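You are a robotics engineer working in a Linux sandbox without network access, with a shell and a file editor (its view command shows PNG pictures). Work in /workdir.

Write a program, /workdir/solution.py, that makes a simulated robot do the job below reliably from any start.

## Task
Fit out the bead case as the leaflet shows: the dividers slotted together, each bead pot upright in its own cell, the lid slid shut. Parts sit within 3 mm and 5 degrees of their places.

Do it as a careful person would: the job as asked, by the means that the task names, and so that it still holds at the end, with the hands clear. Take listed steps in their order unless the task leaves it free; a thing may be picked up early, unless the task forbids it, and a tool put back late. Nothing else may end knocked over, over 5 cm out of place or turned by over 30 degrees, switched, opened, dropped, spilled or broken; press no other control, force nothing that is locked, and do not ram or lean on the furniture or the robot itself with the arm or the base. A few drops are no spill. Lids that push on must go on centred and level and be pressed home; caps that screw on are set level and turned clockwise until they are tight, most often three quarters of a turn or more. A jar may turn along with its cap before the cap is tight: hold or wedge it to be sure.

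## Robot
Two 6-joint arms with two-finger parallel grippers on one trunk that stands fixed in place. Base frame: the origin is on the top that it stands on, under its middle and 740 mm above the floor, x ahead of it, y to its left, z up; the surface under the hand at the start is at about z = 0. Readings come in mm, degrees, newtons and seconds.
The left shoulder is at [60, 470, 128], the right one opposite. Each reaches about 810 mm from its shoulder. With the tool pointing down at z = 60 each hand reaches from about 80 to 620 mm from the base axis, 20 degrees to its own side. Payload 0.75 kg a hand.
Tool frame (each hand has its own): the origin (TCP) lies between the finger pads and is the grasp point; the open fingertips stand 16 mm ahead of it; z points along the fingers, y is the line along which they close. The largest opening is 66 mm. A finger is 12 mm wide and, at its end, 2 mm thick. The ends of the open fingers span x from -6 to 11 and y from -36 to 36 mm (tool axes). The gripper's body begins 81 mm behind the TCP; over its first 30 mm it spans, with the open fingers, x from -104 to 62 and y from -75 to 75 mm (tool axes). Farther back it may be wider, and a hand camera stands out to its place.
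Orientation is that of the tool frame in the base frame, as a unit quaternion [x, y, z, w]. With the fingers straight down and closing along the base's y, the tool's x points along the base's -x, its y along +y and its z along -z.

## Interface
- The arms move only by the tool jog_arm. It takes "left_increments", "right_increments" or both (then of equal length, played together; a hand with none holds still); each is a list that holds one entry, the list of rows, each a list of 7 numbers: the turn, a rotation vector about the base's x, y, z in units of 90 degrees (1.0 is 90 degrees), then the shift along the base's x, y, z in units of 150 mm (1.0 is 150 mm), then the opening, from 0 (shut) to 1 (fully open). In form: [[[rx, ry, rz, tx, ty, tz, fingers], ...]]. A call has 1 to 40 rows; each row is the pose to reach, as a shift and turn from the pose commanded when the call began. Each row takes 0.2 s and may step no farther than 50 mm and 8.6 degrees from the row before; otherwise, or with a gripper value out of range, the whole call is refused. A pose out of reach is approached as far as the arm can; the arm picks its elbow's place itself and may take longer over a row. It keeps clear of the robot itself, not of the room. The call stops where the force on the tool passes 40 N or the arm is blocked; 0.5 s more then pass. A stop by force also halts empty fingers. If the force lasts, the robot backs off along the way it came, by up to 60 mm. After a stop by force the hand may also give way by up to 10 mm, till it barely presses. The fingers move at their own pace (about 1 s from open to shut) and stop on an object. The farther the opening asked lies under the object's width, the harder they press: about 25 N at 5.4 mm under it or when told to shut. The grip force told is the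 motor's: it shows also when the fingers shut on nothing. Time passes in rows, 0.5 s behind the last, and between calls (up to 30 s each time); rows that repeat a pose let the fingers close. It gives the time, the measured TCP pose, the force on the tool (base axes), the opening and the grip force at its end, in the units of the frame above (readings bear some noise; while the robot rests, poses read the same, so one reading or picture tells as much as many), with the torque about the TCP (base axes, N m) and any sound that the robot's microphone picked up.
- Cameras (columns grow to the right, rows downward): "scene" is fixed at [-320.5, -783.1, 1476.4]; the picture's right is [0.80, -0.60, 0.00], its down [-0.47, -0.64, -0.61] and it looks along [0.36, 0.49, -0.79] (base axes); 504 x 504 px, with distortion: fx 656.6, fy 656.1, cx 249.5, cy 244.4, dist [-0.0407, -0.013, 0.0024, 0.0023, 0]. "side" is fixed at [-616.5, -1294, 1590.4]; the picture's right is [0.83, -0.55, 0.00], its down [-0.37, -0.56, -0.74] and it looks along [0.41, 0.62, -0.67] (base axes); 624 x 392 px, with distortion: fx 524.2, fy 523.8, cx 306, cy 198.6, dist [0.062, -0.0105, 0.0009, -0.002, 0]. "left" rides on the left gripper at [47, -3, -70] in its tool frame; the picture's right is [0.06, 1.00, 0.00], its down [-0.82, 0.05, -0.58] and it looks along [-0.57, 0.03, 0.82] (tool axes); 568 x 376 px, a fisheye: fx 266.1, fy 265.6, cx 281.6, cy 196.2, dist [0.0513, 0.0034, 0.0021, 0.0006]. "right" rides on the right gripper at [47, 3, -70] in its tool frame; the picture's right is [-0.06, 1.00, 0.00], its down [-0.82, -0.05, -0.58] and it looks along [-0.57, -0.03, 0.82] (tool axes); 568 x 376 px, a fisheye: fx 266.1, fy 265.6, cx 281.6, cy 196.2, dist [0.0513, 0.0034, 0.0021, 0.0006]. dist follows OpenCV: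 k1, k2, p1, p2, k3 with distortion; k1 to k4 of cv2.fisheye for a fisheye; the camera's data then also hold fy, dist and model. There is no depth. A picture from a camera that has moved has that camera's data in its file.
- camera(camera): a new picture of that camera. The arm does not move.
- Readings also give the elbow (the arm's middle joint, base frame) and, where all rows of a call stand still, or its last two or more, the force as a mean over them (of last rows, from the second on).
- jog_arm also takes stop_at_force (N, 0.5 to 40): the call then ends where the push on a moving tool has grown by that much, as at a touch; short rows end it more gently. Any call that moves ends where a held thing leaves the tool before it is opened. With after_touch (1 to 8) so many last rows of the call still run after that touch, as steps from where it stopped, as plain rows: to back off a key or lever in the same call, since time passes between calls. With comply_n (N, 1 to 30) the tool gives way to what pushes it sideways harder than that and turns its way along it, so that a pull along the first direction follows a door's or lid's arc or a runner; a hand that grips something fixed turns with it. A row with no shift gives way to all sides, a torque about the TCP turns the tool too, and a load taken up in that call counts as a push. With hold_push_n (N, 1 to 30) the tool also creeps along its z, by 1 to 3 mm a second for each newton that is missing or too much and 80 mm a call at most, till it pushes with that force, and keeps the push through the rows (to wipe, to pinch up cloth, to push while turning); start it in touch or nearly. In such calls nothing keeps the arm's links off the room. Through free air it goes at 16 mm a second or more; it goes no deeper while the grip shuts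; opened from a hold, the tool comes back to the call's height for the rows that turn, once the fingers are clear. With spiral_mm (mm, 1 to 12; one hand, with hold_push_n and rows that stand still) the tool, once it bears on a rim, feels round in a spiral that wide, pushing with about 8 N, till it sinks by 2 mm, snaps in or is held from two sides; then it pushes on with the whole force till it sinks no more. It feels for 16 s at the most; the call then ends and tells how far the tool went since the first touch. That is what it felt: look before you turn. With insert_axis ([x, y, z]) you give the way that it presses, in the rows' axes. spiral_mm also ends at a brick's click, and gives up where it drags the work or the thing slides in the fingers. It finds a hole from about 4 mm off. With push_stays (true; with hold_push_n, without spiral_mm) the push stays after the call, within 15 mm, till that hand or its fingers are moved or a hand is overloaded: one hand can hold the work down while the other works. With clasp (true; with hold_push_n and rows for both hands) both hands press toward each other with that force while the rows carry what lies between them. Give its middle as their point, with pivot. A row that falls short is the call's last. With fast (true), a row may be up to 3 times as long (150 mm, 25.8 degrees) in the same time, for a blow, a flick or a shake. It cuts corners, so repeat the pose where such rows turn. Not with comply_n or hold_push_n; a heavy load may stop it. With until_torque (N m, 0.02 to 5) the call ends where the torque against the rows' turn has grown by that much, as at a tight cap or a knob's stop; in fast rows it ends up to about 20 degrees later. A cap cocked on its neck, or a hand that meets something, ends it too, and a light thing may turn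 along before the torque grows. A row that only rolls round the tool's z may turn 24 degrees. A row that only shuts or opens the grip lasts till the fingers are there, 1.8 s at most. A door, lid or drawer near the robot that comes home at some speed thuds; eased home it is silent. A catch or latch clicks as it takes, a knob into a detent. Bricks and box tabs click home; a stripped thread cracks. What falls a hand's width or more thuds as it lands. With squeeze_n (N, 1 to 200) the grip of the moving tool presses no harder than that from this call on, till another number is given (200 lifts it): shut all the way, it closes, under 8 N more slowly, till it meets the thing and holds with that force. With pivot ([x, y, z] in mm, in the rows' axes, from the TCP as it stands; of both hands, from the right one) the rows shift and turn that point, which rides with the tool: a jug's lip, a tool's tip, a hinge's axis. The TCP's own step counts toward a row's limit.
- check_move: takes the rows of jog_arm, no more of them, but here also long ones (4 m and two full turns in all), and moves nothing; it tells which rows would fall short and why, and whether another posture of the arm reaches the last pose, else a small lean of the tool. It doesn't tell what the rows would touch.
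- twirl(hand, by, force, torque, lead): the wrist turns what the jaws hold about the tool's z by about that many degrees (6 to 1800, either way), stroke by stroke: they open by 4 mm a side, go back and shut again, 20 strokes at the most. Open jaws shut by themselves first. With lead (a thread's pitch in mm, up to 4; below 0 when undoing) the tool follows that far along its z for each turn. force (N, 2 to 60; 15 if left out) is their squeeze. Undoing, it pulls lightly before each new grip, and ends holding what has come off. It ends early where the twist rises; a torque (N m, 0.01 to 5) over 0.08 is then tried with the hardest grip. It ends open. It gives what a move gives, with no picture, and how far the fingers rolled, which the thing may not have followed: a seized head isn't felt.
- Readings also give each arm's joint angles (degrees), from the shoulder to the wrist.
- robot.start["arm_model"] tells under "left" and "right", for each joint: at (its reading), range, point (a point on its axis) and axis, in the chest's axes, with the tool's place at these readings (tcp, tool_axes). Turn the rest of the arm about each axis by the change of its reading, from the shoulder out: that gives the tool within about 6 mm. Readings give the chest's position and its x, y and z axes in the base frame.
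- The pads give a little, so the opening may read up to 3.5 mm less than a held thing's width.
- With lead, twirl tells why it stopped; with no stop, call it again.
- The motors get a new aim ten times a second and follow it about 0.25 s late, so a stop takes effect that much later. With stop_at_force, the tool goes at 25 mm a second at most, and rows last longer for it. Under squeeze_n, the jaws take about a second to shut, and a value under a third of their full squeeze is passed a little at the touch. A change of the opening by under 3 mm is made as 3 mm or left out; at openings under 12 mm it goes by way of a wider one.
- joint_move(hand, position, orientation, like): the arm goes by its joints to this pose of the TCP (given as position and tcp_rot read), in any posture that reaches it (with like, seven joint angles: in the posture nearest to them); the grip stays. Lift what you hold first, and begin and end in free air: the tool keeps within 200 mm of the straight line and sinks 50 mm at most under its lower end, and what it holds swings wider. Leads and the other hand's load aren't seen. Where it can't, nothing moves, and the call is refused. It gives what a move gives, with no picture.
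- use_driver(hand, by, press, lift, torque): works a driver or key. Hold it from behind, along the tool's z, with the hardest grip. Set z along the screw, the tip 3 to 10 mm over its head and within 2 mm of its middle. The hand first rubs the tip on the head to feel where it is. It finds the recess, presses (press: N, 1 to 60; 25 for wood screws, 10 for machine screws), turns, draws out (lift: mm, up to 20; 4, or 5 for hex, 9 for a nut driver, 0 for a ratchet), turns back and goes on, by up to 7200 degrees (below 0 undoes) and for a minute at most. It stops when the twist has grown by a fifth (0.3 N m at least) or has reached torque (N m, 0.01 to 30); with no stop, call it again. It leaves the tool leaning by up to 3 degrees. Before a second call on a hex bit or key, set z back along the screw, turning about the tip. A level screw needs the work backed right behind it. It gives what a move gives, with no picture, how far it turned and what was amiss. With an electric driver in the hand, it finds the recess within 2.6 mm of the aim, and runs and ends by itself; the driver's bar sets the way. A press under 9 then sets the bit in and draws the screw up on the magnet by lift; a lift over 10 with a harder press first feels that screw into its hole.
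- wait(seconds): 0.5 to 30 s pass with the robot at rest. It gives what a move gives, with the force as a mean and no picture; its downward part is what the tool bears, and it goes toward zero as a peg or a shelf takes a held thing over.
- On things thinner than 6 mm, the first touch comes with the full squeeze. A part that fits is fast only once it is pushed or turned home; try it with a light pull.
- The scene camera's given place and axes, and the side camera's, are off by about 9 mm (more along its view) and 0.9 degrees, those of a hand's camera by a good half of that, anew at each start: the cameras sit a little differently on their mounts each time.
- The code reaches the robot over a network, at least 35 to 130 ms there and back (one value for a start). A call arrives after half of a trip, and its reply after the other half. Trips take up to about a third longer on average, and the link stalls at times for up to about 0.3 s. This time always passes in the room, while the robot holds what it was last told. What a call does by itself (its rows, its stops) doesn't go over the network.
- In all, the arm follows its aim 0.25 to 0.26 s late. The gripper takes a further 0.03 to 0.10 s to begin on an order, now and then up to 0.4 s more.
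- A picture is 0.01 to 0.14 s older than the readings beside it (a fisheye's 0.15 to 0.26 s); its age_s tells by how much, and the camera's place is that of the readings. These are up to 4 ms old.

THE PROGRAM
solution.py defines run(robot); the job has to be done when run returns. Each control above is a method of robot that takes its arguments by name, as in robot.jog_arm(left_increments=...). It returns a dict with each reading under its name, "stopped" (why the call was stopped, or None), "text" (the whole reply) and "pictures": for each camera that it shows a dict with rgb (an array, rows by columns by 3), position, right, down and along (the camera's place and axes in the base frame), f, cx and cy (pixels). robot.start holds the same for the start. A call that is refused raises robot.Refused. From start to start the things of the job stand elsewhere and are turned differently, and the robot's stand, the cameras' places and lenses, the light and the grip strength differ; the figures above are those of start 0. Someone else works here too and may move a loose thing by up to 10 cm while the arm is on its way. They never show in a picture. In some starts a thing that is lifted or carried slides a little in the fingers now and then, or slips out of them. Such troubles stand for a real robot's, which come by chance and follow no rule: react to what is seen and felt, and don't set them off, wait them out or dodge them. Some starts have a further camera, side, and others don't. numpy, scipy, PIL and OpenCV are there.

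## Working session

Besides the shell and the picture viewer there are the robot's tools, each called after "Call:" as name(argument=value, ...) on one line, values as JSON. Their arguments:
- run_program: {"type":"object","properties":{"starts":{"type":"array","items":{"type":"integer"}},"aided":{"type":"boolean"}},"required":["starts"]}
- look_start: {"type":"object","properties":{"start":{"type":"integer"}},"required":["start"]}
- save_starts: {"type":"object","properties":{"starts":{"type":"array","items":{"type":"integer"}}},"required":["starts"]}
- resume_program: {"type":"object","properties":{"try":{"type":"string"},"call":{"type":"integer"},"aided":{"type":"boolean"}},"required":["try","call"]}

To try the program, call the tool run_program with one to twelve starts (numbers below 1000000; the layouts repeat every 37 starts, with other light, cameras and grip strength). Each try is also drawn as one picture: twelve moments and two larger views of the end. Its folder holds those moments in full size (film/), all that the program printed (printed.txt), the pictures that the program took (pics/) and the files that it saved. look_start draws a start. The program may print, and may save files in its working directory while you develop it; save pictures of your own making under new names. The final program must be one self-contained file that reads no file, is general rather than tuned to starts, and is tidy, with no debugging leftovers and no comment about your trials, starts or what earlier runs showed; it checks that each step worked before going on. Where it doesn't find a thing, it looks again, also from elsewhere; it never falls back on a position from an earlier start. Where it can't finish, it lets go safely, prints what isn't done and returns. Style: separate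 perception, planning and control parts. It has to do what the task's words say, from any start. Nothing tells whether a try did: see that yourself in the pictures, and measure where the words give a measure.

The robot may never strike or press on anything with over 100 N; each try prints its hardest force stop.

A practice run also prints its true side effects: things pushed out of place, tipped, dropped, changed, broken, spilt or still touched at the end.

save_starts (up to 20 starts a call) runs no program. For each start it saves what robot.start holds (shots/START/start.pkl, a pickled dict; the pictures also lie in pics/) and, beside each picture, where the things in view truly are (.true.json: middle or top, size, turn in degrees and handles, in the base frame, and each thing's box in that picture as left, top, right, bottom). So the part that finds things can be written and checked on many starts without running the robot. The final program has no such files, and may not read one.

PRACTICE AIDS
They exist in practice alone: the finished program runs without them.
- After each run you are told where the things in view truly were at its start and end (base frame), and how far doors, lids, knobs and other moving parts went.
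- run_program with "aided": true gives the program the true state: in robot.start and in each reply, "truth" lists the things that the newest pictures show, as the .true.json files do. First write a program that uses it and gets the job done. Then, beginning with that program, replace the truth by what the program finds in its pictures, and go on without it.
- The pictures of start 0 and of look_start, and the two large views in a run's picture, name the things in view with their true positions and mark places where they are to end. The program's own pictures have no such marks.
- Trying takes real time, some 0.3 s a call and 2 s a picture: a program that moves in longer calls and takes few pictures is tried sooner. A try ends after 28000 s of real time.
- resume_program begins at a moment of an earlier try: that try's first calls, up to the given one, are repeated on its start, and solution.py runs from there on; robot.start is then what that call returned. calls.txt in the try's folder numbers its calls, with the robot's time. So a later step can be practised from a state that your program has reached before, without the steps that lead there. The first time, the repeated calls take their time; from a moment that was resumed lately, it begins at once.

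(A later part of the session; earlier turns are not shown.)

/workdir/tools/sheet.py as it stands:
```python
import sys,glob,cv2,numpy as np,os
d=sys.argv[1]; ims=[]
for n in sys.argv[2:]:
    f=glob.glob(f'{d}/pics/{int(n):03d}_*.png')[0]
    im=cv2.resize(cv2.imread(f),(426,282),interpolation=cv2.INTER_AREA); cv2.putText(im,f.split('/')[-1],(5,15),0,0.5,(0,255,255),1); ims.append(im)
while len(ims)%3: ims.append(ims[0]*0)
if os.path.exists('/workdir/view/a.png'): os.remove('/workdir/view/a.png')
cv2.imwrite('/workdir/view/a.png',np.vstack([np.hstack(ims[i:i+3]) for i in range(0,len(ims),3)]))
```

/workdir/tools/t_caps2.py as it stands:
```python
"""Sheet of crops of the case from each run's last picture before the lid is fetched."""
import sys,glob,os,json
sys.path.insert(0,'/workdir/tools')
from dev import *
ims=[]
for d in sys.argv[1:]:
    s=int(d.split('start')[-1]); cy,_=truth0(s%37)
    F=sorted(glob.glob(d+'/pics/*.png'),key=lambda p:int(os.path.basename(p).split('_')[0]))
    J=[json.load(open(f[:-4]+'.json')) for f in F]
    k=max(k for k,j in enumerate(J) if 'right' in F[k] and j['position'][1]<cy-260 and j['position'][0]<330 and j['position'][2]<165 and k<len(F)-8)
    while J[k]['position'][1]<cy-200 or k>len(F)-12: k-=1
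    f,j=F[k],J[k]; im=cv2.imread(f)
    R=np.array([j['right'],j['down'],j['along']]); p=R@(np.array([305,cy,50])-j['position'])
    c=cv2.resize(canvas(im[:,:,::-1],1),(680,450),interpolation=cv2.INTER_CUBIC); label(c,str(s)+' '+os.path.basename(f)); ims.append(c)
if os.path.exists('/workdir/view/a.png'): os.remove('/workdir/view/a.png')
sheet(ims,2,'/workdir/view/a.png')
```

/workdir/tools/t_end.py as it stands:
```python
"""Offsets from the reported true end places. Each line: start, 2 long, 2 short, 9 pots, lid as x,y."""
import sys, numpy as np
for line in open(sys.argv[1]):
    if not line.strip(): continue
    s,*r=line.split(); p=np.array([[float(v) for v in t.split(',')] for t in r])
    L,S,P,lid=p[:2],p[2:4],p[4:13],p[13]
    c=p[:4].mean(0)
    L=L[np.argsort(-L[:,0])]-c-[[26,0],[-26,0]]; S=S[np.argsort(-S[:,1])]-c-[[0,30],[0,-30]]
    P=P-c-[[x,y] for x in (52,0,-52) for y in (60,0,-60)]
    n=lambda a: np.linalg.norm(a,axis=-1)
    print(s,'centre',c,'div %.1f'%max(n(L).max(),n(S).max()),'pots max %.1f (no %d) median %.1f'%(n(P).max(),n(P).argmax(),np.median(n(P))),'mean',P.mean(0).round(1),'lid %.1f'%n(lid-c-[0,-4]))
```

Call:
run_program(starts=[308,309,310,311,312,313,314,316,317,318,319,321])

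```text
start 308: the program ran to its end; ended at 1876 s after 621 calls; force stops 0; side effects: none; picture: runs/034_start308/film.png
truly, at the start (base frame, mm): long divider middle [367.0, -155.0, 26.0], turned -90.0 degrees; long divider middle [399.0, -155.0, 26.0], turned -90.0 degrees; short divider middle [431.0, -155.0, 26.0], turned -90.0 degrees; short divider middle [463.0, -155.0, 26.0], turned -90.0 degrees; red bead pot middle [426.0, 36.0, 32.0], turned -67.0 degrees; orange bead pot middle [214.0, 270.0, 32.0], turned -41.0 degrees; yellow bead pot middle [477.0, 370.0, 32.0], turned 100.0 degrees; green bead pot middle [133.0, 275.0, 20.0], turned 116.0 degrees; teal bead pot middle [366.0, 395.0, 32.0], turned -19.0 degrees; blue bead pot middle [230.0, 443.0, 32.0], turned -109.0 degrees; purple bead pot middle [413.0, 272.0, 32.0], turned 73.0 degrees; pink bead pot middle [375.0, 500.0, 18.0], turned -175.0 degrees; white bead pot middle [457.0, 427.0, 32.0], turned 80.0 degrees; sliding lid middle [257.0, -155.0, 31.0], turned -90.0 degrees; brown tray middle [100.0, -655.0, 11.0], turned -90.0 degrees; wooden bead case middle [305.0, 90.0, 41.0], turned -90.0 degrees
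truly, at the end (base frame, mm): long divider middle [280.0, 90.0, 31.0], turned -90.0 degrees; long divider middle [332.0, 91.0, 31.0], turned -90.0 degrees; short divider middle [306.0, 120.0, 31.0], turned 0.0 degrees; short divider middle [305.0, 60.0, 31.0], turned 0.0 degrees; red bead pot middle [357.0, 151.0, 37.0], turned -38.0 degrees; orange bead pot middle [359.0, 90.0, 37.0], turned 28.0 degrees; yellow bead pot middle [358.0, 30.0, 37.0], turned 114.0 degrees; green bead pot middle [305.0, 150.0, 37.0], turned 85.0 degrees; teal bead pot middle [306.0, 90.0, 37.0], turned -34.0 degrees; blue bead pot middle [306.0, 30.0, 37.0], turned -170.0 degrees; purple bead pot middle [254.0, 150.0, 37.0], turned 72.0 degrees; pink bead pot middle [253.0, 90.0, 37.0], turned -101.0 degrees; white bead pot middle [254.0, 31.0, 37.0], turned 79.0 degrees; sliding lid middle [306.0, 86.0, 71.0], turned -90.0 degrees; wooden bead case middle [306.0, 91.0, 41.0], turned -90.0 degrees; brown tray middle [100.0, -655.0, 11.0], turned -90.0 degrees
Trying the orange pot again: the place of the orange pot is not known
Trying the orange pot again: the orange pot is not in the fingers
Done.

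start 309: the program ran to its end; ended at 1996 s after 648 calls; force stops 0; side effects: none; picture: runs/034_start309/film.png
truly, at the start (base frame, mm): long divider middle [367.0, -255.0, 26.0], turned -90.0 degrees; long divider middle [399.0, -255.0, 26.0], turned -90.0 degrees; short divider middle [431.0, -255.0, 26.0], turned -90.0 degrees; short divider middle [463.0, -255.0, 26.0], turned -90.0 degrees; red bead pot middle [446.0, -53.0, 32.0], turned -61.0 degrees; orange bead pot middle [136.0, 186.0, 20.0], turned -17.0 degrees; yellow bead pot middle [303.0, 211.0, 32.0], turned 16.0 degrees; green bead pot middle [124.0, -96.0, 18.0], turned 93.0 degrees; teal bead pot middle [376.0, 352.0, 32.0], turned 119.0 degrees; blue bead pot middle [117.0, 123.0, 18.0], turned -91.0 degrees; purple bead pot middle [456.0, -117.0, 32.0], turned -174.0 degrees; pink bead pot middle [389.0, 288.0, 32.0], turned 142.0 degrees; white bead pot middle [469.0, 249.0, 32.0], turned 131.0 degrees; sliding lid middle [257.0, -255.0, 31.0], turned -90.0 degrees; wooden bead case middle [305.0, -10.0, 41.0], turned -90.0 degrees; green project board middle [325.0, -40.0, 11.0], turned -90.0 degrees
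truly, at the end (base frame, mm): long divider middle [280.0, -8.0, 31.0], turned -90.0 degrees; long divider middle [332.0, -8.0, 31.0], turned -90.0 degrees; short divider middle [306.0, 22.0, 31.0], turned -180.0 degrees; short divider middle [306.0, -38.0, 31.0], turned -180.0 degrees; red bead pot middle [358.0, 52.0, 37.0], turned -75.0 degrees; orange bead pot middle [357.0, -8.0, 37.0], turned -121.0 degrees; yellow bead pot middle [359.0, -68.0, 37.0], turned -149.0 degrees; green bead pot middle [306.0, 50.0, 37.0], turned 11.0 degrees; teal bead pot middle [307.0, -10.0, 37.0], turned 104.0 degrees; blue bead pot middle [307.0, -68.0, 37.0], turned -71.0 degrees; purple bead pot middle [254.0, 52.0, 37.0], turned -158.0 degrees; pink bead pot middle [255.0, -9.0, 37.0], turned 156.0 degrees; white bead pot middle [255.0, -69.0, 37.0], turned 141.0 degrees; sliding lid middle [307.0, -12.0, 71.0], turned -90.0 degrees
Trying the white pot again: the white pot is not in the fingers
Done.

start 310: the program ran to its end; ended at 2339 s after 728 calls; force stops 0; side effects: none; picture: runs/034_start310/film.png
truly, at the start (base frame, mm): long divider middle [367.0, -205.0, 26.0], turned -90.0 degrees; long divider middle [399.0, -205.0, 26.0], turned -90.0 degrees; short divider middle [431.0, -205.0, 26.0], turned -90.0 degrees; short divider middle [463.0, -205.0, 26.0], turned -90.0 degrees; red bead pot middle [280.0, 199.0, 32.0], turned 149.0 degrees; orange bead pot middle [217.0, 389.0, 32.0], turned -81.0 degrees; yellow bead pot middle [442.0, 250.0, 32.0], turned 12.0 degrees; green bead pot middle [141.0, 234.0, 20.0], turned -141.0 degrees; teal bead pot middle [326.0, 291.0, 32.0], turned -173.0 degrees; blue bead pot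 middle [264.0, 326.0, 32.0], turned 127.0 degrees; purple bead pot middle [376.0, 231.0, 32.0], turned 14.0 degrees; pink bead pot middle [320.0, 444.0, 18.0], turned -4.0 degrees; white bead pot middle [445.0, 342.0, 32.0], turned -138.0 degrees; sliding lid middle [257.0, -205.0, 31.0], turned -90.0 degrees; wooden bead case middle [305.0, 40.0, 41.0], turned -90.0 degrees; green project board middle [325.0, 10.0, 11.0], turned -90.0 degrees
truly, at the end (base frame, mm): long divider middle [280.0, 41.0, 31.0], turned -90.0 degrees; long divider middle [332.0, 41.0, 31.0], turned -90.0 degrees; short divider middle [306.0, 71.0, 31.0], turned 0.0 degrees; short divider middle [306.0, 11.0, 31.0], turned 180.0 degrees; red bead pot middle [357.0, 100.0, 37.0], turned 44.0 degrees; orange bead pot middle [359.0, 41.0, 37.0], turned -52.0 degrees; yellow bead pot middle [357.0, -18.0, 37.0], turned -25.0 degrees; green bead pot middle [306.0, 100.0, 37.0], turned -156.0 degrees; teal bead pot middle [306.0, 42.0, 37.0], turned -173.0 degrees; blue bead pot middle [306.0, -19.0, 37.0], turned 37.0 degrees; purple bead pot middle [254.0, 101.0, 37.0], turned -2.0 degrees; pink bead pot middle [253.0, 42.0, 37.0], turned 146.0 degrees; white bead pot middle [255.0, -20.0, 37.0], turned -124.0 degrees; sliding lid middle [306.0, 37.0, 71.0], turned -90.0 degrees; brown tray middle [100.0, -705.0, 11.0], turned -90.0 degrees
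Trying the yellow pot again: the yellow pot is not in the fingers
Trying the yellow pot again: the yellow pot has been moved
Trying the yellow pot again: the yellow pot has been moved
Done.

start 311: the program ran to its end; ended at 1971 s after 618 calls; force stops 0; side effects: none; picture: runs/034_start311/film.png
truly, at the start (base frame, mm): long divider middle [367.0, -255.0, 26.0], turned -90.0 degrees; long divider middle [399.0, -255.0, 26.0], turned -90.0 degrees; short divider middle [431.0, -255.0, 26.0], turned -90.0 degrees; short divider middle [463.0, -255.0, 26.0], turned -90.0 degrees; red bead pot middle [439.0, 92.0, 32.0], turned -110.0 degrees; orange bead pot middle [118.0, 154.0, 18.0], turned -85.0 degrees; yellow bead pot middle [407.0, 346.0, 32.0], turned -9.0 degrees; green bead pot middle [129.0, -73.0, 18.0], turned -90.0 degrees; teal bead pot middle [410.0, 258.0, 32.0], turned -136.0 degrees; blue bead pot middle [175.0, 247.0, 32.0], turned -90.0 degrees; purple bead pot middle [462.0, -36.0, 32.0], turned -28.0 degrees; pink bead pot middle [466.0, 327.0, 32.0], turned -85.0 degrees; white bead pot middle [345.0, 196.0, 32.0], turned 17.0 degrees; sliding lid middle [257.0, -255.0, 31.0], turned -90.0 degrees; wooden bead case middle [305.0, -10.0, 41.0], turned -90.0 degrees; green project board middle [325.0, -40.0, 11.0], turned -90.0 degrees
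truly, at the end (base frame, mm): long divider middle [279.0, -8.0, 31.0], turned -90.0 degrees; long divider middle [331.0, -8.0, 31.0], turned -90.0 degrees; short divider middle [305.0, 22.0, 31.0], turned 180.0 degrees; short divider middle [305.0, -38.0, 31.0], turned 180.0 degrees; red bead pot middle [357.0, 52.0, 37.0], turned 68.0 degrees; orange bead pot middle [358.0, -9.0, 37.0], turned 3.0 degrees; yellow bead pot middle [357.0, -69.0, 37.0], turned -28.0 degrees; green bead pot middle [306.0, 51.0, 37.0], turned -116.0 degrees; teal bead pot middle [306.0, -9.0, 37.0], turned -136.0 degrees; blue bead pot middle [305.0, -70.0, 37.0], turned -92.0 degrees; purple bead pot middle [255.0, 52.0, 37.0], turned 30.0 degrees; pink bead pot middle [254.0, -8.0, 37.0], turned -86.0 degrees; white bead pot middle [253.0, -69.0, 37.0], turned 60.0 degrees; sliding lid middle [306.0, -12.0, 71.0], turned -90.0 degrees
Done.

start 312: the program ran to its end; ended at 1805 s after 625 calls; force stops 0; side effects: none; picture: runs/034_start312/film.png
truly, at the start (base frame, mm): long divider middle [367.0, -155.0, 26.0], turned -90.0 degrees; long divider middle [399.0, -155.0, 26.0], turned -90.0 degrees; short divider middle [431.0, -155.0, 26.0], turned -90.0 degrees; short divider middle [463.0, -155.0, 26.0], turned -90.0 degrees; red bead pot middle [464.0, 104.0, 32.0], turned -76.0 degrees; orange bead pot middle [130.0, 164.0, 18.0], turned 88.0 degrees; yellow bead pot middle [312.0, 400.0, 32.0], turned 156.0 degrees; green bead pot middle [236.0, 383.0, 32.0], turned 133.0 degrees; teal bead pot middle [291.0, 502.0, 18.0], turned 179.0 degrees; blue bead pot middle [142.0, 231.0, 20.0], turned 41.0 degrees; purple bead pot middle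 [455.0, 224.0, 32.0], turned -46.0 degrees; pink bead pot middle [528.0, 356.0, 18.0], turned 93.0 degrees; white bead pot middle [413.0, 422.0, 32.0], turned -2.0 degrees; sliding lid middle [257.0, -155.0, 31.0], turned -90.0 degrees; wooden bead case middle [305.0, 90.0, 41.0], turned -90.0 degrees; green project board middle [325.0, 60.0, 11.0], turned -90.0 degrees
truly, at the end (base frame, mm): long divider middle [280.0, 91.0, 31.0], turned -90.0 degrees; long divider middle [332.0, 90.0, 31.0], turned 90.0 degrees; short divider middle [307.0, 120.0, 31.0], turned 0.0 degrees; short divider middle [306.0, 61.0, 31.0], turned 0.0 degrees; red bead pot middle [359.0, 149.0, 37.0], turned 88.0 degrees; orange bead pot middle [359.0, 91.0, 37.0], turned 18.0 degrees; yellow bead pot middle [357.0, 31.0, 37.0], turned -170.0 degrees; green bead pot middle [308.0, 150.0, 37.0], turned 89.0 degrees; teal bead pot middle [305.0, 91.0, 37.0], turned -66.0 degrees; blue bead pot middle [306.0, 30.0, 37.0], turned 56.0 degrees; purple bead pot middle [254.0, 151.0, 37.0], turned -31.0 degrees; pink bead pot middle [254.0, 91.0, 37.0], turned -147.0 degrees; white bead pot middle [254.0, 31.0, 37.0], turned -5.0 degrees; sliding lid middle [306.0, 87.0, 71.0], turned -90.0 degrees; wooden bead case middle [306.0, 91.0, 41.0], turned -90.0 degrees; brown tray middle [100.0, -655.0, 11.0], turned -90.0 degrees
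Trying the yellow pot again: the place of the yellow pot is not known
Done.

start 313: the program ran to its end; ended at 1753 s after 592 calls; force stops 0; side effects: none; picture: runs/034_start313/film.png
truly, at the start (base frame, mm): long divider middle [367.0, -155.0, 26.0], turned -90.0 degrees; long divider middle [399.0, -155.0, 26.0], turned -90.0 degrees; short divider middle [431.0, -155.0, 26.0], turned -90.0 degrees; short divider middle [463.0, -155.0, 26.0], turned -90.0 degrees; red bead pot middle [441.0, 95.0, 32.0], turned -171.0 degrees; orange bead pot middle [258.0, 389.0, 32.0], turned 134.0 degrees; yellow bead pot middle [482.0, 353.0, 32.0], turned 122.0 degrees; green bead pot middle [130.0, 218.0, 18.0], turned 90.0 degrees; teal bead pot middle [435.0, 428.0, 32.0], turned 104.0 degrees; blue bead pot middle [190.0, 308.0, 32.0], turned -76.0 degrees; purple bead pot middle [457.0, 270.0, 32.0], turned -167.0 degrees; pink bead pot middle [366.0, 439.0, 32.0], turned 155.0 degrees; white bead pot middle [424.0, 335.0, 32.0], turned 92.0 degrees; sliding lid middle [257.0, -155.0, 31.0], turned -90.0 degrees; wooden bead case middle [305.0, 90.0, 41.0], turned -90.0 degrees; brown tray middle [100.0, -655.0, 11.0], turned -90.0 degrees
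truly, at the end (base frame, mm): long divider middle [280.0, 91.0, 31.0], turned -90.0 degrees; long divider middle [332.0, 91.0, 31.0], turned -90.0 degrees; short divider middle [306.0, 62.0, 31.0], turned 0.0 degrees; short divider middle [306.0, 121.0, 31.0], turned 0.0 degrees; red bead pot middle [358.0, 151.0, 37.0], turned 9.0 degrees; orange bead pot middle [359.0, 91.0, 37.0], turned 165.0 degrees; yellow bead pot middle [357.0, 32.0, 37.0], turned 138.0 degrees; green bead pot middle [305.0, 151.0, 37.0], turned 26.0 degrees; teal bead pot middle [306.0, 91.0, 37.0], turned 75.0 degrees; blue bead pot middle [306.0, 31.0, 37.0], turned -90.0 degrees; purple bead pot middle [254.0, 151.0, 37.0], turned 130.0 degrees; pink bead pot middle [255.0, 91.0, 37.0], turned 136.0 degrees; white bead pot middle [254.0, 32.0, 37.0], turned 108.0 degrees; sliding lid middle [306.0, 87.0, 71.0], turned -90.0 degrees; wooden bead case middle [305.0, 91.0, 41.0], turned -90.0 degrees; brown tray middle [100.0, -655.0, 11.0], turned -90.0 degrees
Trying the purple pot again: the purple pot is not in the fingers
Trying the lid again: the lid is not in the fingers
Done.

start 314: the program ran to its end; ended at 1600 s after 577 calls; force stops 0; side effects: none; picture: runs/034_start314/film.png
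truly, at the start (base frame, mm): long divider middle [367.0, -155.0, 26.0], turned -90.0 degrees; long divider middle [399.0, -155.0, 26.0], turned -90.0 degrees; short divider middle [431.0, -155.0, 26.0], turned -90.0 degrees; short divider middle [463.0, -155.0, 26.0], turned -90.0 degrees; red bead pot middle [333.0, 234.0, 32.0], turned -69.0 degrees; orange bead pot middle [190.0, 380.0, 32.0], turned 57.0 degrees; yellow bead pot middle [465.0, 424.0, 32.0], turned 48.0 degrees; green bead pot middle [131.0, 196.0, 20.0], turned 116.0 degrees; teal bead pot middle [402.0, 505.0, 18.0], turned 177.0 degrees; blue bead pot middle [178.0, 309.0, 32.0], turned -124.0 degrees; purple bead pot middle [460.0, 11.0, 32.0], turned 19.0 degrees; pink bead pot middle [405.0, 316.0, 32.0], turned 81.0 degrees; white bead pot middle [323.0, 335.0, 32.0], turned -99.0 degrees; sliding lid middle [257.0, -155.0, 31.0], turned -90.0 degrees; wooden bead case middle [305.0, 90.0, 41.0], turned -90.0 degrees; brown tray middle [100.0, -655.0, 11.0], turned -90.0 degrees
truly, at the end (base frame, mm): long divider middle [281.0, 91.0, 31.0], turned -90.0 degrees; long divider middle [333.0, 91.0, 31.0], turned -90.0 degrees; short divider middle [306.0, 121.0, 31.0], turned 0.0 degrees; short divider middle [307.0, 61.0, 31.0], turned 0.0 degrees; red bead pot middle [359.0, 150.0, 37.0], turned -159.0 degrees; orange bead pot middle [359.0, 91.0, 37.0], turned 88.0 degrees; yellow bead pot middle [359.0, 30.0, 37.0], turned 49.0 degrees; green bead pot middle [307.0, 150.0, 37.0], turned 102.0 degrees; teal bead pot middle [306.0, 91.0, 37.0], turned -11.0 degrees; blue bead pot middle [307.0, 31.0, 37.0], turned -123.0 degrees; purple bead pot middle [255.0, 151.0, 37.0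], turned -160.0 degrees; pink bead pot middle [255.0, 90.0, 37.0], turned 97.0 degrees; white bead pot middle [256.0, 30.0, 37.0], turned -84.0 degrees; sliding lid middle [307.0, 87.0, 71.0], turned -90.0 degrees; wooden bead case middle [307.0, 91.0, 41.0], turned -90.0 degrees; brown tray middle [100.0, -655.0, 11.0], turned -90.0 degrees
Done.

start 316: the program ran to its end; ended at 1599 s after 520 calls; force stops 0; side effects: none; picture: runs/034_start316/film.png
truly, at the start (base frame, mm): long divider middle [367.0, -255.0, 26.0], turned -90.0 degrees; long divider middle [399.0, -255.0, 26.0], turned -90.0 degrees; short divider middle [431.0, -255.0, 26.0], turned -90.0 degrees; short divider middle [463.0, -255.0, 26.0], turned -90.0 degrees; red bead pot middle [446.0, 93.0, 32.0], turned 178.0 degrees; orange bead pot middle [168.0, 208.0, 32.0], turned -50.0 degrees; yellow bead pot middle [395.0, 194.0, 32.0], turned 25.0 degrees; green bead pot middle [257.0, 177.0, 32.0], turned -179.0 degrees; teal bead pot middle [332.0, 191.0, 32.0], turned -74.0 degrees; blue bead pot middle [128.0, 93.0, 20.0], turned 123.0 degrees; purple bead pot middle [457.0, 164.0, 32.0], turned 124.0 degrees; pink bead pot middle [477.0, 285.0, 32.0], turned -38.0 degrees; white bead pot middle [404.0, 356.0, 32.0], turned -117.0 degrees; sliding lid middle [257.0, -255.0, 31.0], turned -90.0 degrees; wooden bead case middle [305.0, -10.0, 41.0], turned -90.0 degrees; green project board middle [325.0, -40.0, 11.0], turned -90.0 degrees
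truly, at the end (base frame, mm): long divider middle [331.0, -9.0, 31.0], turned -90.0 degrees; long divider middle [279.0, -9.0, 31.0], turned -90.0 degrees; short divider middle [305.0, 21.0, 31.0], turned 180.0 degrees; short divider middle [305.0, -39.0, 31.0], turned 180.0 degrees; red bead pot middle [358.0, 51.0, 37.0], turned 104.0 degrees; orange bead pot middle [358.0, -9.0, 37.0], turned -5.0 degrees; yellow bead pot middle [356.0, -68.0, 37.0], turned 40.0 degrees; green bead pot middle [306.0, 50.0, 37.0], turned 151.0 degrees; teal bead pot middle [306.0, -8.0, 37.0], turned -60.0 degrees; blue bead pot middle [306.0, -69.0, 37.0], turned -163.0 degrees; purple bead pot middle [254.0, 51.0, 37.0], turned 154.0 degrees; pink bead pot middle [254.0, -9.0, 37.0], turned -38.0 degrees; white bead pot middle [254.0, -69.0, 37.0], turned -102.0 degrees; sliding lid middle [306.0, -13.0, 71.0], turned -90.0 degrees
Trying the red pot again: the place of the red pot is not known
Done.

start 317: the program ran to its end; ended at 1609 s after 528 calls; force stops 0; side effects: none; picture: runs/034_start317/film.png
truly, at the start (base frame, mm): long divider middle [367.0, -255.0, 26.0], turned -90.0 degrees; long divider middle [399.0, -255.0, 26.0], turned -90.0 degrees; short divider middle [431.0, -255.0, 26.0], turned -90.0 degrees; short divider middle [463.0, -255.0, 26.0], turned -90.0 degrees; red bead pot middle [444.0, 11.0, 32.0], turned 44.0 degrees; orange bead pot middle [242.0, 337.0, 32.0], turned 26.0 degrees; yellow bead pot middle [385.0, 215.0, 32.0], turned -90.0 degrees; green bead pot middle [186.0, -23.0, 32.0], turned -170.0 degrees; teal bead pot middle [398.0, 272.0, 32.0], turned 77.0 degrees; blue bead pot middle [144.0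, 50.0, 20.0], turned -16.0 degrees; purple bead pot middle [441.0, 177.0, 32.0], turned -135.0 degrees; pink bead pot middle [452.0, 349.0, 32.0], turned 35.0 degrees; white bead pot middle [315.0, 275.0, 32.0], turned 69.0 degrees; sliding lid middle [257.0, -255.0, 31.0], turned -90.0 degrees; wooden bead case middle [305.0, -10.0, 41.0], turned -90.0 degrees; green project board middle [325.0, -40.0, 11.0], turned -90.0 degrees
truly, at the end (base frame, mm): long divider middle [279.0, -10.0, 31.0], turned -90.0 degrees; long divider middle [331.0, -10.0, 31.0], turned -90.0 degrees; short divider middle [306.0, -40.0, 31.0], turned -180.0 degrees; short divider middle [305.0, 20.0, 31.0], turned -180.0 degrees; red bead pot middle [358.0, 50.0, 37.0], turned 44.0 degrees; orange bead pot middle [358.0, -11.0, 37.0], turned 41.0 degrees; yellow bead pot middle [358.0, -70.0, 37.0], turned 105.0 degrees; green bead pot middle [306.0, 49.0, 37.0], turned 115.0 degrees; teal bead pot middle [306.0, -11.0, 37.0], turned 76.0 degrees; blue bead pot middle [306.0, -70.0, 37.0], turned -17.0 degrees; purple bead pot middle [255.0, 49.0, 37.0], turned -120.0 degrees; pink bead pot middle [254.0, -10.0, 37.0], turned 35.0 degrees; white bead pot middle [253.0, -70.0, 37.0], turned -66.0 degrees; sliding lid middle [306.0, -14.0, 71.0], turned -90.0 degrees
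Done.

start 318: the program ran to its end; ended at 2065 s after 609 calls; force stops 0; side effects: none; picture: runs/034_start318/film.png
truly, at the start (base frame, mm): long divider middle [367.0, -255.0, 26.0], turned -90.0 degrees; long divider middle [399.0, -255.0, 26.0], turned -90.0 degrees; short divider middle [431.0, -255.0, 26.0], turned -90.0 degrees; short divider middle [463.0, -255.0, 26.0], turned -90.0 degrees; red bead pot middle [421.0, -6.0, 32.0], turned -179.0 degrees; orange bead pot middle [147.0, 174.0, 20.0], turned -65.0 degrees; yellow bead pot middle [479.0, 302.0, 32.0], turned -177.0 degrees; green bead pot middle [244.0, 299.0, 32.0], turned -144.0 degrees; teal bead pot middle [381.0, 327.0, 32.0], turned 170.0 degrees; blue bead pot middle [140.0, -81.0, 20.0], turned -9.0 degrees; purple bead pot middle [443.0, 132.0, 32.0], turned 153.0 degrees; pink bead pot middle [307.0, 215.0, 32.0], turned 73.0 degrees; white bead pot middle [312.0, 399.0, 18.0], turned 1.0 degrees; sliding lid middle [257.0, -255.0, 31.0], turned -90.0 degrees; wooden bead case middle [305.0, -10.0, 41.0], turned -90.0 degrees; green project board middle [325.0, -40.0, 11.0], turned -90.0 degrees
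truly, at the end (base frame, mm): long divider middle [280.0, -9.0, 31.0], turned -90.0 degrees; long divider middle [332.0, -9.0, 31.0], turned -90.0 degrees; short divider middle [306.0, -39.0, 31.0], turned -180.0 degrees; short divider middle [306.0, 21.0, 31.0], turned -180.0 degrees; red bead pot middle [358.0, 52.0, 37.0], turned -148.0 degrees; orange bead pot middle [358.0, -9.0, 37.0], turned -169.0 degrees; yellow bead pot middle [359.0, -69.0, 37.0], turned 168.0 degrees; green bead pot middle [306.0, 51.0, 37.0], turned -26.0 degrees; teal bead pot middle [306.0, -9.0, 37.0], turned 156.0 degrees; blue bead pot middle [307.0, -68.0, 37.0], turned 37.0 degrees; purple bead pot middle [254.0, 50.0, 37.0], turned -161.0 degrees; pink bead pot middle [255.0, -9.0, 37.0], turned 105.0 degrees; white bead pot middle [255.0, -70.0, 37.0], turned 3.0 degrees; sliding lid middle [307.0, -13.0, 71.0], turned -90.0 degrees
Trying the green pot again: the green pot is not in the fingers
Trying the green pot again: the green pot sits otherwise in the fingers than planned
Trying the green pot again: the green pot sits otherwise in the fingers than planned
Trying the white pot again: the white pot is not in the fingers
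Trying the white pot again: the white pot is the other way up
Trying the white pot again: the white pot is not in the fingers
Done.

start 319: the program ran to its end; ended at 1626 s after 539 calls; force stops 0; side effects: none; picture: runs/034_start319/film.png
truly, at the start (base frame, mm): long divider middle [367.0, -205.0, 26.0], turned -90.0 degrees; long divider middle [399.0, -205.0, 26.0], turned -90.0 degrees; short divider middle [431.0, -205.0, 26.0], turned -90.0 degrees; short divider middle [463.0, -205.0, 26.0], turned -90.0 degrees; red bead pot middle [305.0, 195.0, 32.0], turned -90.0 degrees; orange bead pot middle [190.0, 313.0, 32.0], turned 45.0 degrees; yellow bead pot middle [442.0, 405.0, 32.0], turned 116.0 degrees; green bead pot middle [201.0, 227.0, 32.0], turned -169.0 degrees; teal bead pot middle [464.0, 256.0, 32.0], turned -176.0 degrees; blue bead pot middle [195.0, 457.0, 18.0], turned -179.0 degrees; purple bead pot middle [456.0, -35.0, 32.0], turned -62.0 degrees; pink bead pot middle [479.0, 324.0, 32.0], turned 35.0 degrees; white bead pot middle [347.0, 403.0, 32.0], turned -83.0 degrees; sliding lid middle [257.0, -205.0, 31.0], turned -90.0 degrees; wooden bead case middle [305.0, 40.0, 41.0], turned -90.0 degrees; green project board middle [325.0, 10.0, 11.0], turned -90.0 degrees
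truly, at the end (base frame, mm): long divider middle [279.0, 39.0, 31.0], turned -90.0 degrees; long divider middle [331.0, 39.0, 31.0], turned -90.0 degrees; short divider middle [305.0, 69.0, 31.0], turned 0.0 degrees; short divider middle [304.0, 9.0, 31.0], turned 180.0 degrees; red bead pot middle [357.0, 98.0, 37.0], turned 164.0 degrees; orange bead pot middle [358.0, 39.0, 37.0], turned 89.0 degrees; yellow bead pot middle [357.0, -21.0, 37.0], turned 97.0 degrees; green bead pot middle [305.0, 99.0, 37.0], turned 176.0 degrees; teal bead pot middle [305.0, 39.0, 37.0], turned -177.0 degrees; blue bead pot middle [304.0, -21.0, 37.0], turned -57.0 degrees; purple bead pot middle [253.0, 99.0, 37.0], turned 117.0 degrees; pink bead pot middle [253.0, 39.0, 37.0], turned 39.0 degrees; white bead pot middle [253.0, -21.0, 37.0], turned -83.0 degrees; sliding lid middle [305.0, 35.0, 71.0], turned -90.0 degrees
Done.

start 321: the program ran to its end; ended at 1698 s after 549 calls; force stops 0; side effects: none; picture: runs/034_start321/film.png
truly, at the start (base frame, mm): long divider middle [367.0, -255.0, 26.0], turned -90.0 degrees; long divider middle [399.0, -255.0, 26.0], turned -90.0 degrees; short divider middle [431.0, -255.0, 26.0], turned -90.0 degrees; short divider middle [463.0, -255.0, 26.0], turned -90.0 degrees; red bead pot middle [274.0, 132.0, 32.0], turned -143.0 degrees; orange bead pot middle [184.0, 280.0, 32.0], turned 93.0 degrees; yellow bead pot middle [295.0, 335.0, 32.0], turned 20.0 degrees; green bead pot middle [182.0, 106.0, 32.0], turned -126.0 degrees; teal bead pot middle [372.0, 327.0, 32.0], turned 83.0 degrees; blue bead pot middle [185.0, 408.0, 18.0], turned 177.0 degrees; purple bead pot middle [438.0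, 28.0, 32.0], turned 59.0 degrees; pink bead pot middle [477.0, 298.0, 32.0], turned 110.0 degrees; white bead pot middle [389.0, 205.0, 32.0], turned -107.0 degrees; sliding lid middle [257.0, -255.0, 31.0], turned -90.0 degrees; wooden bead case middle [305.0, -10.0, 41.0], turned -90.0 degrees; green project board middle [325.0, -40.0, 11.0], turned -90.0 degrees
truly, at the end (base frame, mm): long divider middle [280.0, -9.0, 31.0], turned -90.0 degrees; long divider middle [332.0, -9.0, 31.0], turned -90.0 degrees; short divider middle [306.0, 21.0, 31.0], turned -180.0 degrees; short divider middle [306.0, -39.0, 31.0], turned -180.0 degrees; red bead pot middle [358.0, 52.0, 37.0], turned 142.0 degrees; orange bead pot middle [356.0, -9.0, 37.0], turned -26.0 degrees; yellow bead pot middle [358.0, -69.0, 37.0], turned -159.0 degrees; green bead pot middle [306.0, 49.0, 37.0], turned -126.0 degrees; teal bead pot middle [306.0, -9.0, 37.0], turned 84.0 degrees; blue bead pot middle [305.0, -68.0, 37.0], turned -124.0 degrees; purple bead pot middle [253.0, 51.0, 37.0], turned -151.0 degrees; pink bead pot middle [253.0, -9.0, 37.0], turned 110.0 degrees; white bead pot middle [253.0, -70.0, 37.0], turned -77.0 degrees; sliding lid middle [305.0, -13.0, 71.0], turned -90.0 degrees
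Trying the short divider 2 again: the short divider 2 sits otherwise in the fingers than planned
Done.
```

```bash
cd /workdir && export OMP_NUM_THREADS=1 && cat > view/end034.txt <<'EOF'
308 280,90 332,91 306,120 305,60 357,151 359,90 358,30 305,150 306,90 306,30 254,150 253,90 254,31 306,86
309 280,-8 332,-8 306,22 306,-38 358,52 357,-8 359,-68 306,50 307,-10 307,-68 254,52 255,-9 255,-69 307,-12
310 280,41 332,41 306,71 306,11 357,100 359,41 357,-18 306,100 306,42 306,-19 254,101 253,42 255,-20 306,37
311 279,-8 331,-8 305,22 305,-38 357,52 358,-9 357,-69 306,51 306,-9 305,-70 255,52 254,-8 253,-69 306,-12
312 280,91 332,90 307,120 306,61 359,149 359,91 357,31 308,150 305,91 306,30 254,151 254,91 254,31 306,87
313 280,91 332,91 306,62 306,121 358,151 359,91 357,32 305,151 306,91 306,31 254,151 255,91 254,32 306,87
314 281,91 333,91 306,121 307,61 359,150 359,91 359,30 307,150 306,91 307,31 255,151 255,90 256,30 307,87
316 331,-9 279,-9 305,21 305,-39 358,51 358,-9 356,-68 306,50 306,-8 306,-69 254,51 254,-9 254,-69 306,-13
317 279,-10 331,-10 306,-40 305,20 358,50 358,-11 358,-70 306,49 306,-11 306,-70 255,49 254,-10 253,-70 306,-14
318 280,-9 332,-9 306,-39 306,21 358,52 358,-9 359,-69 306,51 306,-9 307,-68 254,50 255,-9 255,-70 307,-13
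319 279,39 331,39 305,69 304,9 357,98 358,39 357,-21 305,99 305,39 304,-21 253,99 253,39 253,-21 305,35
321 280,-9 332,-9 306,21 306,-39 358,52 356,-9 358,-69 306,49 306,-9 305,-68 253,51 253,-9 253,-70 305,-13
EOF
python3 tools/t_end.py view/end034.txt; python3 tools/t_caps2.py runs/034_start{308,309,310,311,312,313} && cp view/a.png view/caps_a.png && python3 tools/t_caps2.py runs/034_start{314,316,317,318,319,321} && cp view/a.png view/caps_b.png; grep -c "not in the fingers" runs/03[34]_start*/printed.txt | grep -v ":0"
```

```text
308 centre [305.75  90.25] div 0.8 pots max 1.3 (no 1) median 0.8 mean [ 0. -0.] lid 0.4
309 centre [306.  -8.] div 0.0 pots max 2.2 (no 4) median 1.0 mean [ 0.4 -0.7] lid 1.0
310 centre [306.  41.] div 0.0 pots max 1.4 (no 0) median 1.0 mean [-0.1  0. ] lid 0.0
311 centre [305.  -8.] div 0.0 pots max 2.0 (no 5) median 1.4 mean [ 0.7 -0.8] lid 1.0
312 centre [306.25  90.5 ] div 0.9 pots max 1.8 (no 3) median 0.9 mean [-0.   0.1] lid 0.6
313 centre [306.    91.25] div 0.8 pots max 1.2 (no 2) median 0.8 mean [ 0. -0.] lid 0.2
314 centre [306.75  91.  ] div 0.8 pots max 1.6 (no 8) median 1.0 mean [ 0.2 -0.6] lid 0.2
316 centre [305.  -9.] div 0.0 pots max 1.4 (no 2) median 1.0 mean [0.8 0.1] lid 1.0
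317 centre [305.25 -10.  ] div 0.8 pots max 2.0 (no 6) median 0.8 mean [ 0.8 -0.4] lid 0.8
318 centre [306.  -9.] div 0.0 pots max 1.4 (no 5) median 1.0 mean [0.4 0. ] lid 1.0
319 centre [304.75  39.  ] div 0.8 pots max 1.2 (no 1) median 0.2 mean [ 0.2 -0.1] lid 0.2
321 centre [306.  -9.] div 0.0 pots max 2.0 (no 1) median 1.0 mean [-0.7 -0.1] lid 1.0
runs/033_start296/printed.txt:2
runs/033_start298/printed.txt:1
runs/033_start299/printed.txt:1
runs/033_start301/printed.txt:1
runs/033_start305/printed.txt:2
runs/034_start308/printed.txt:1
runs/034_start309/printed.txt:1
runs/034_start310/printed.txt:1
runs/034_start313/printed.txt:2
runs/034_start318/printed.txt:3
```

View /workdir/view/caps_a.png

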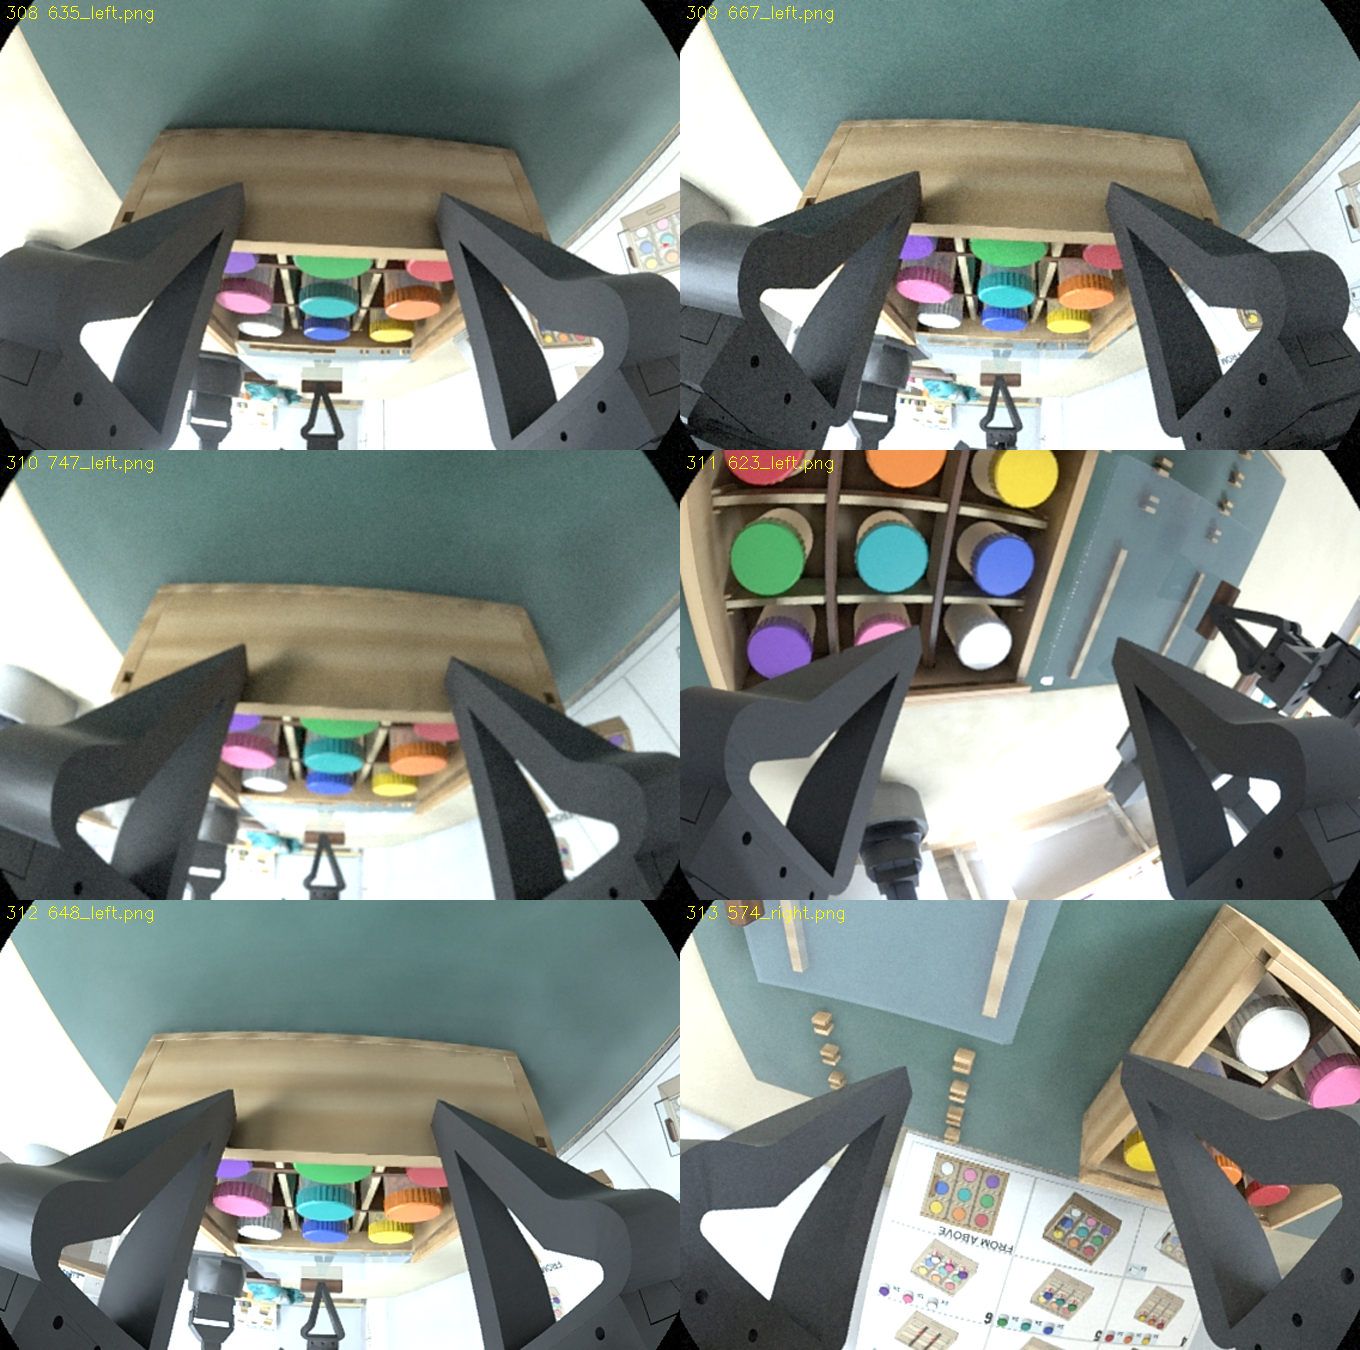

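View /workdir/view/caps_b.png

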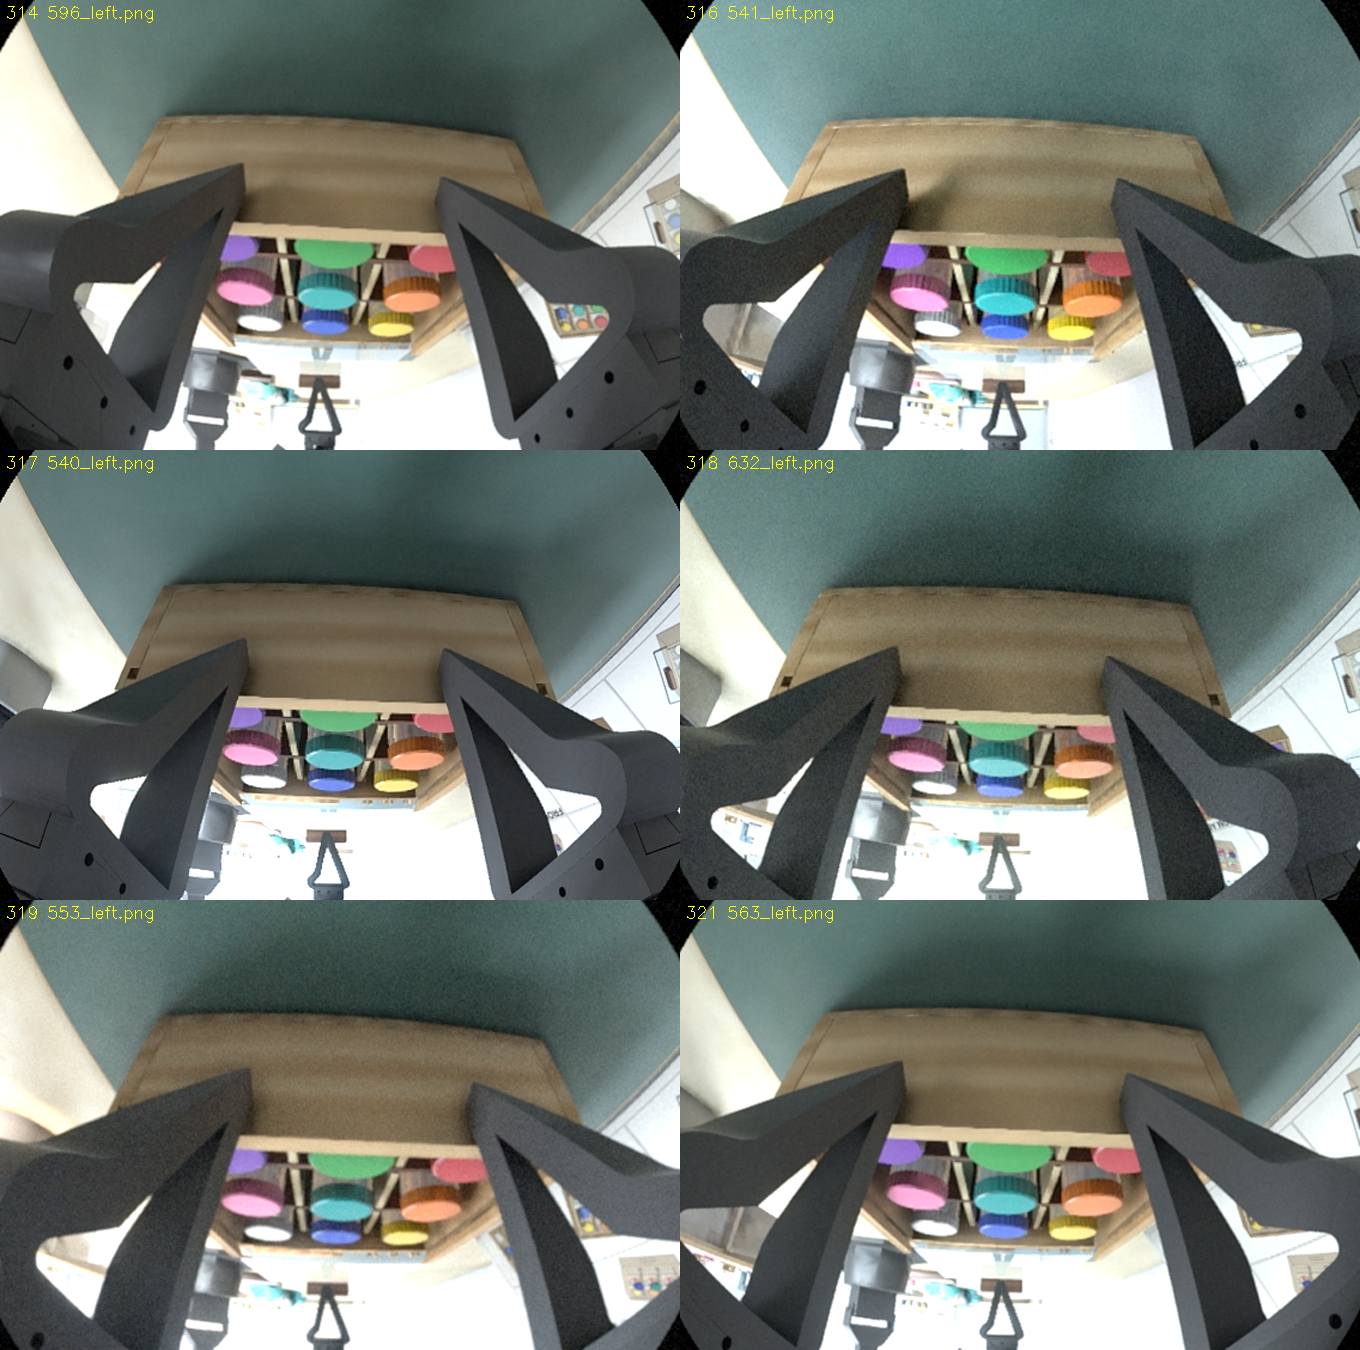

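```bash
cd /workdir && export OMP_NUM_THREADS=1 && N=$(ls runs/034_start313/pics/*.png | xargs -n1 basename | cut -d_ -f1 | sort -n | tail -22 | awk 'NR==1||NR==4||NR==7||NR==10||NR==13||NR==22' | sed 's/^0*//') && python3 tools/sheet.py runs/034_start313 $N; for d in runs/03[34]_start*; do w=$(grep -c wait $d/calls.txt); n=$(grep -c "not in the fingers" $d/printed.txt); [ $w$n != 00 ] && echo "$d stopped-calls $w not-in-fingers $n"; done; cmp solution.py runs/034_start321/solution.py && echo "solution.py is the tried file"; grep -n -E "open\(|pickle|truth|imwrite" solution.py
```

```text
runs/033_start296 stopped-calls 2 not-in-fingers 2
runs/033_start298 stopped-calls 1 not-in-fingers 1
runs/033_start299 stopped-calls 0 not-in-fingers 1
runs/033_start301 stopped-calls 1 not-in-fingers 1
runs/033_start305 stopped-calls 2 not-in-fingers 2
runs/034_start308 stopped-calls 1 not-in-fingers 1
runs/034_start309 stopped-calls 0 not-in-fingers 1
runs/034_start310 stopped-calls 1 not-in-fingers 1
runs/034_start313 stopped-calls 2 not-in-fingers 2
runs/034_start318 stopped-calls 2 not-in-fingers 3
solution.py is the tried file
```

View /workdir/view/a.png

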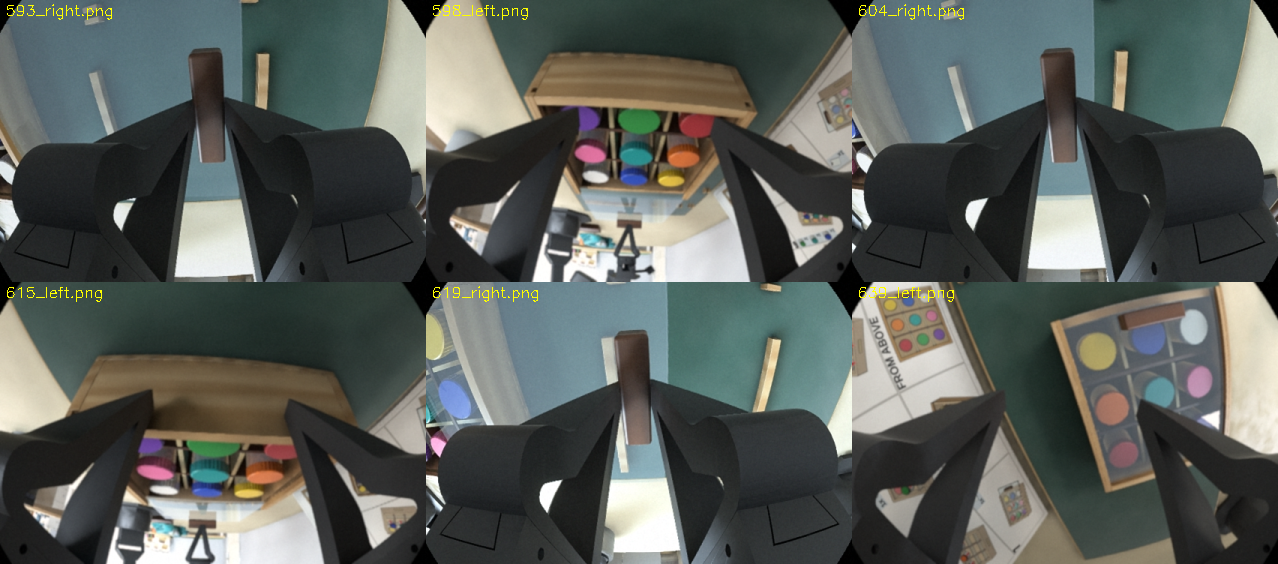

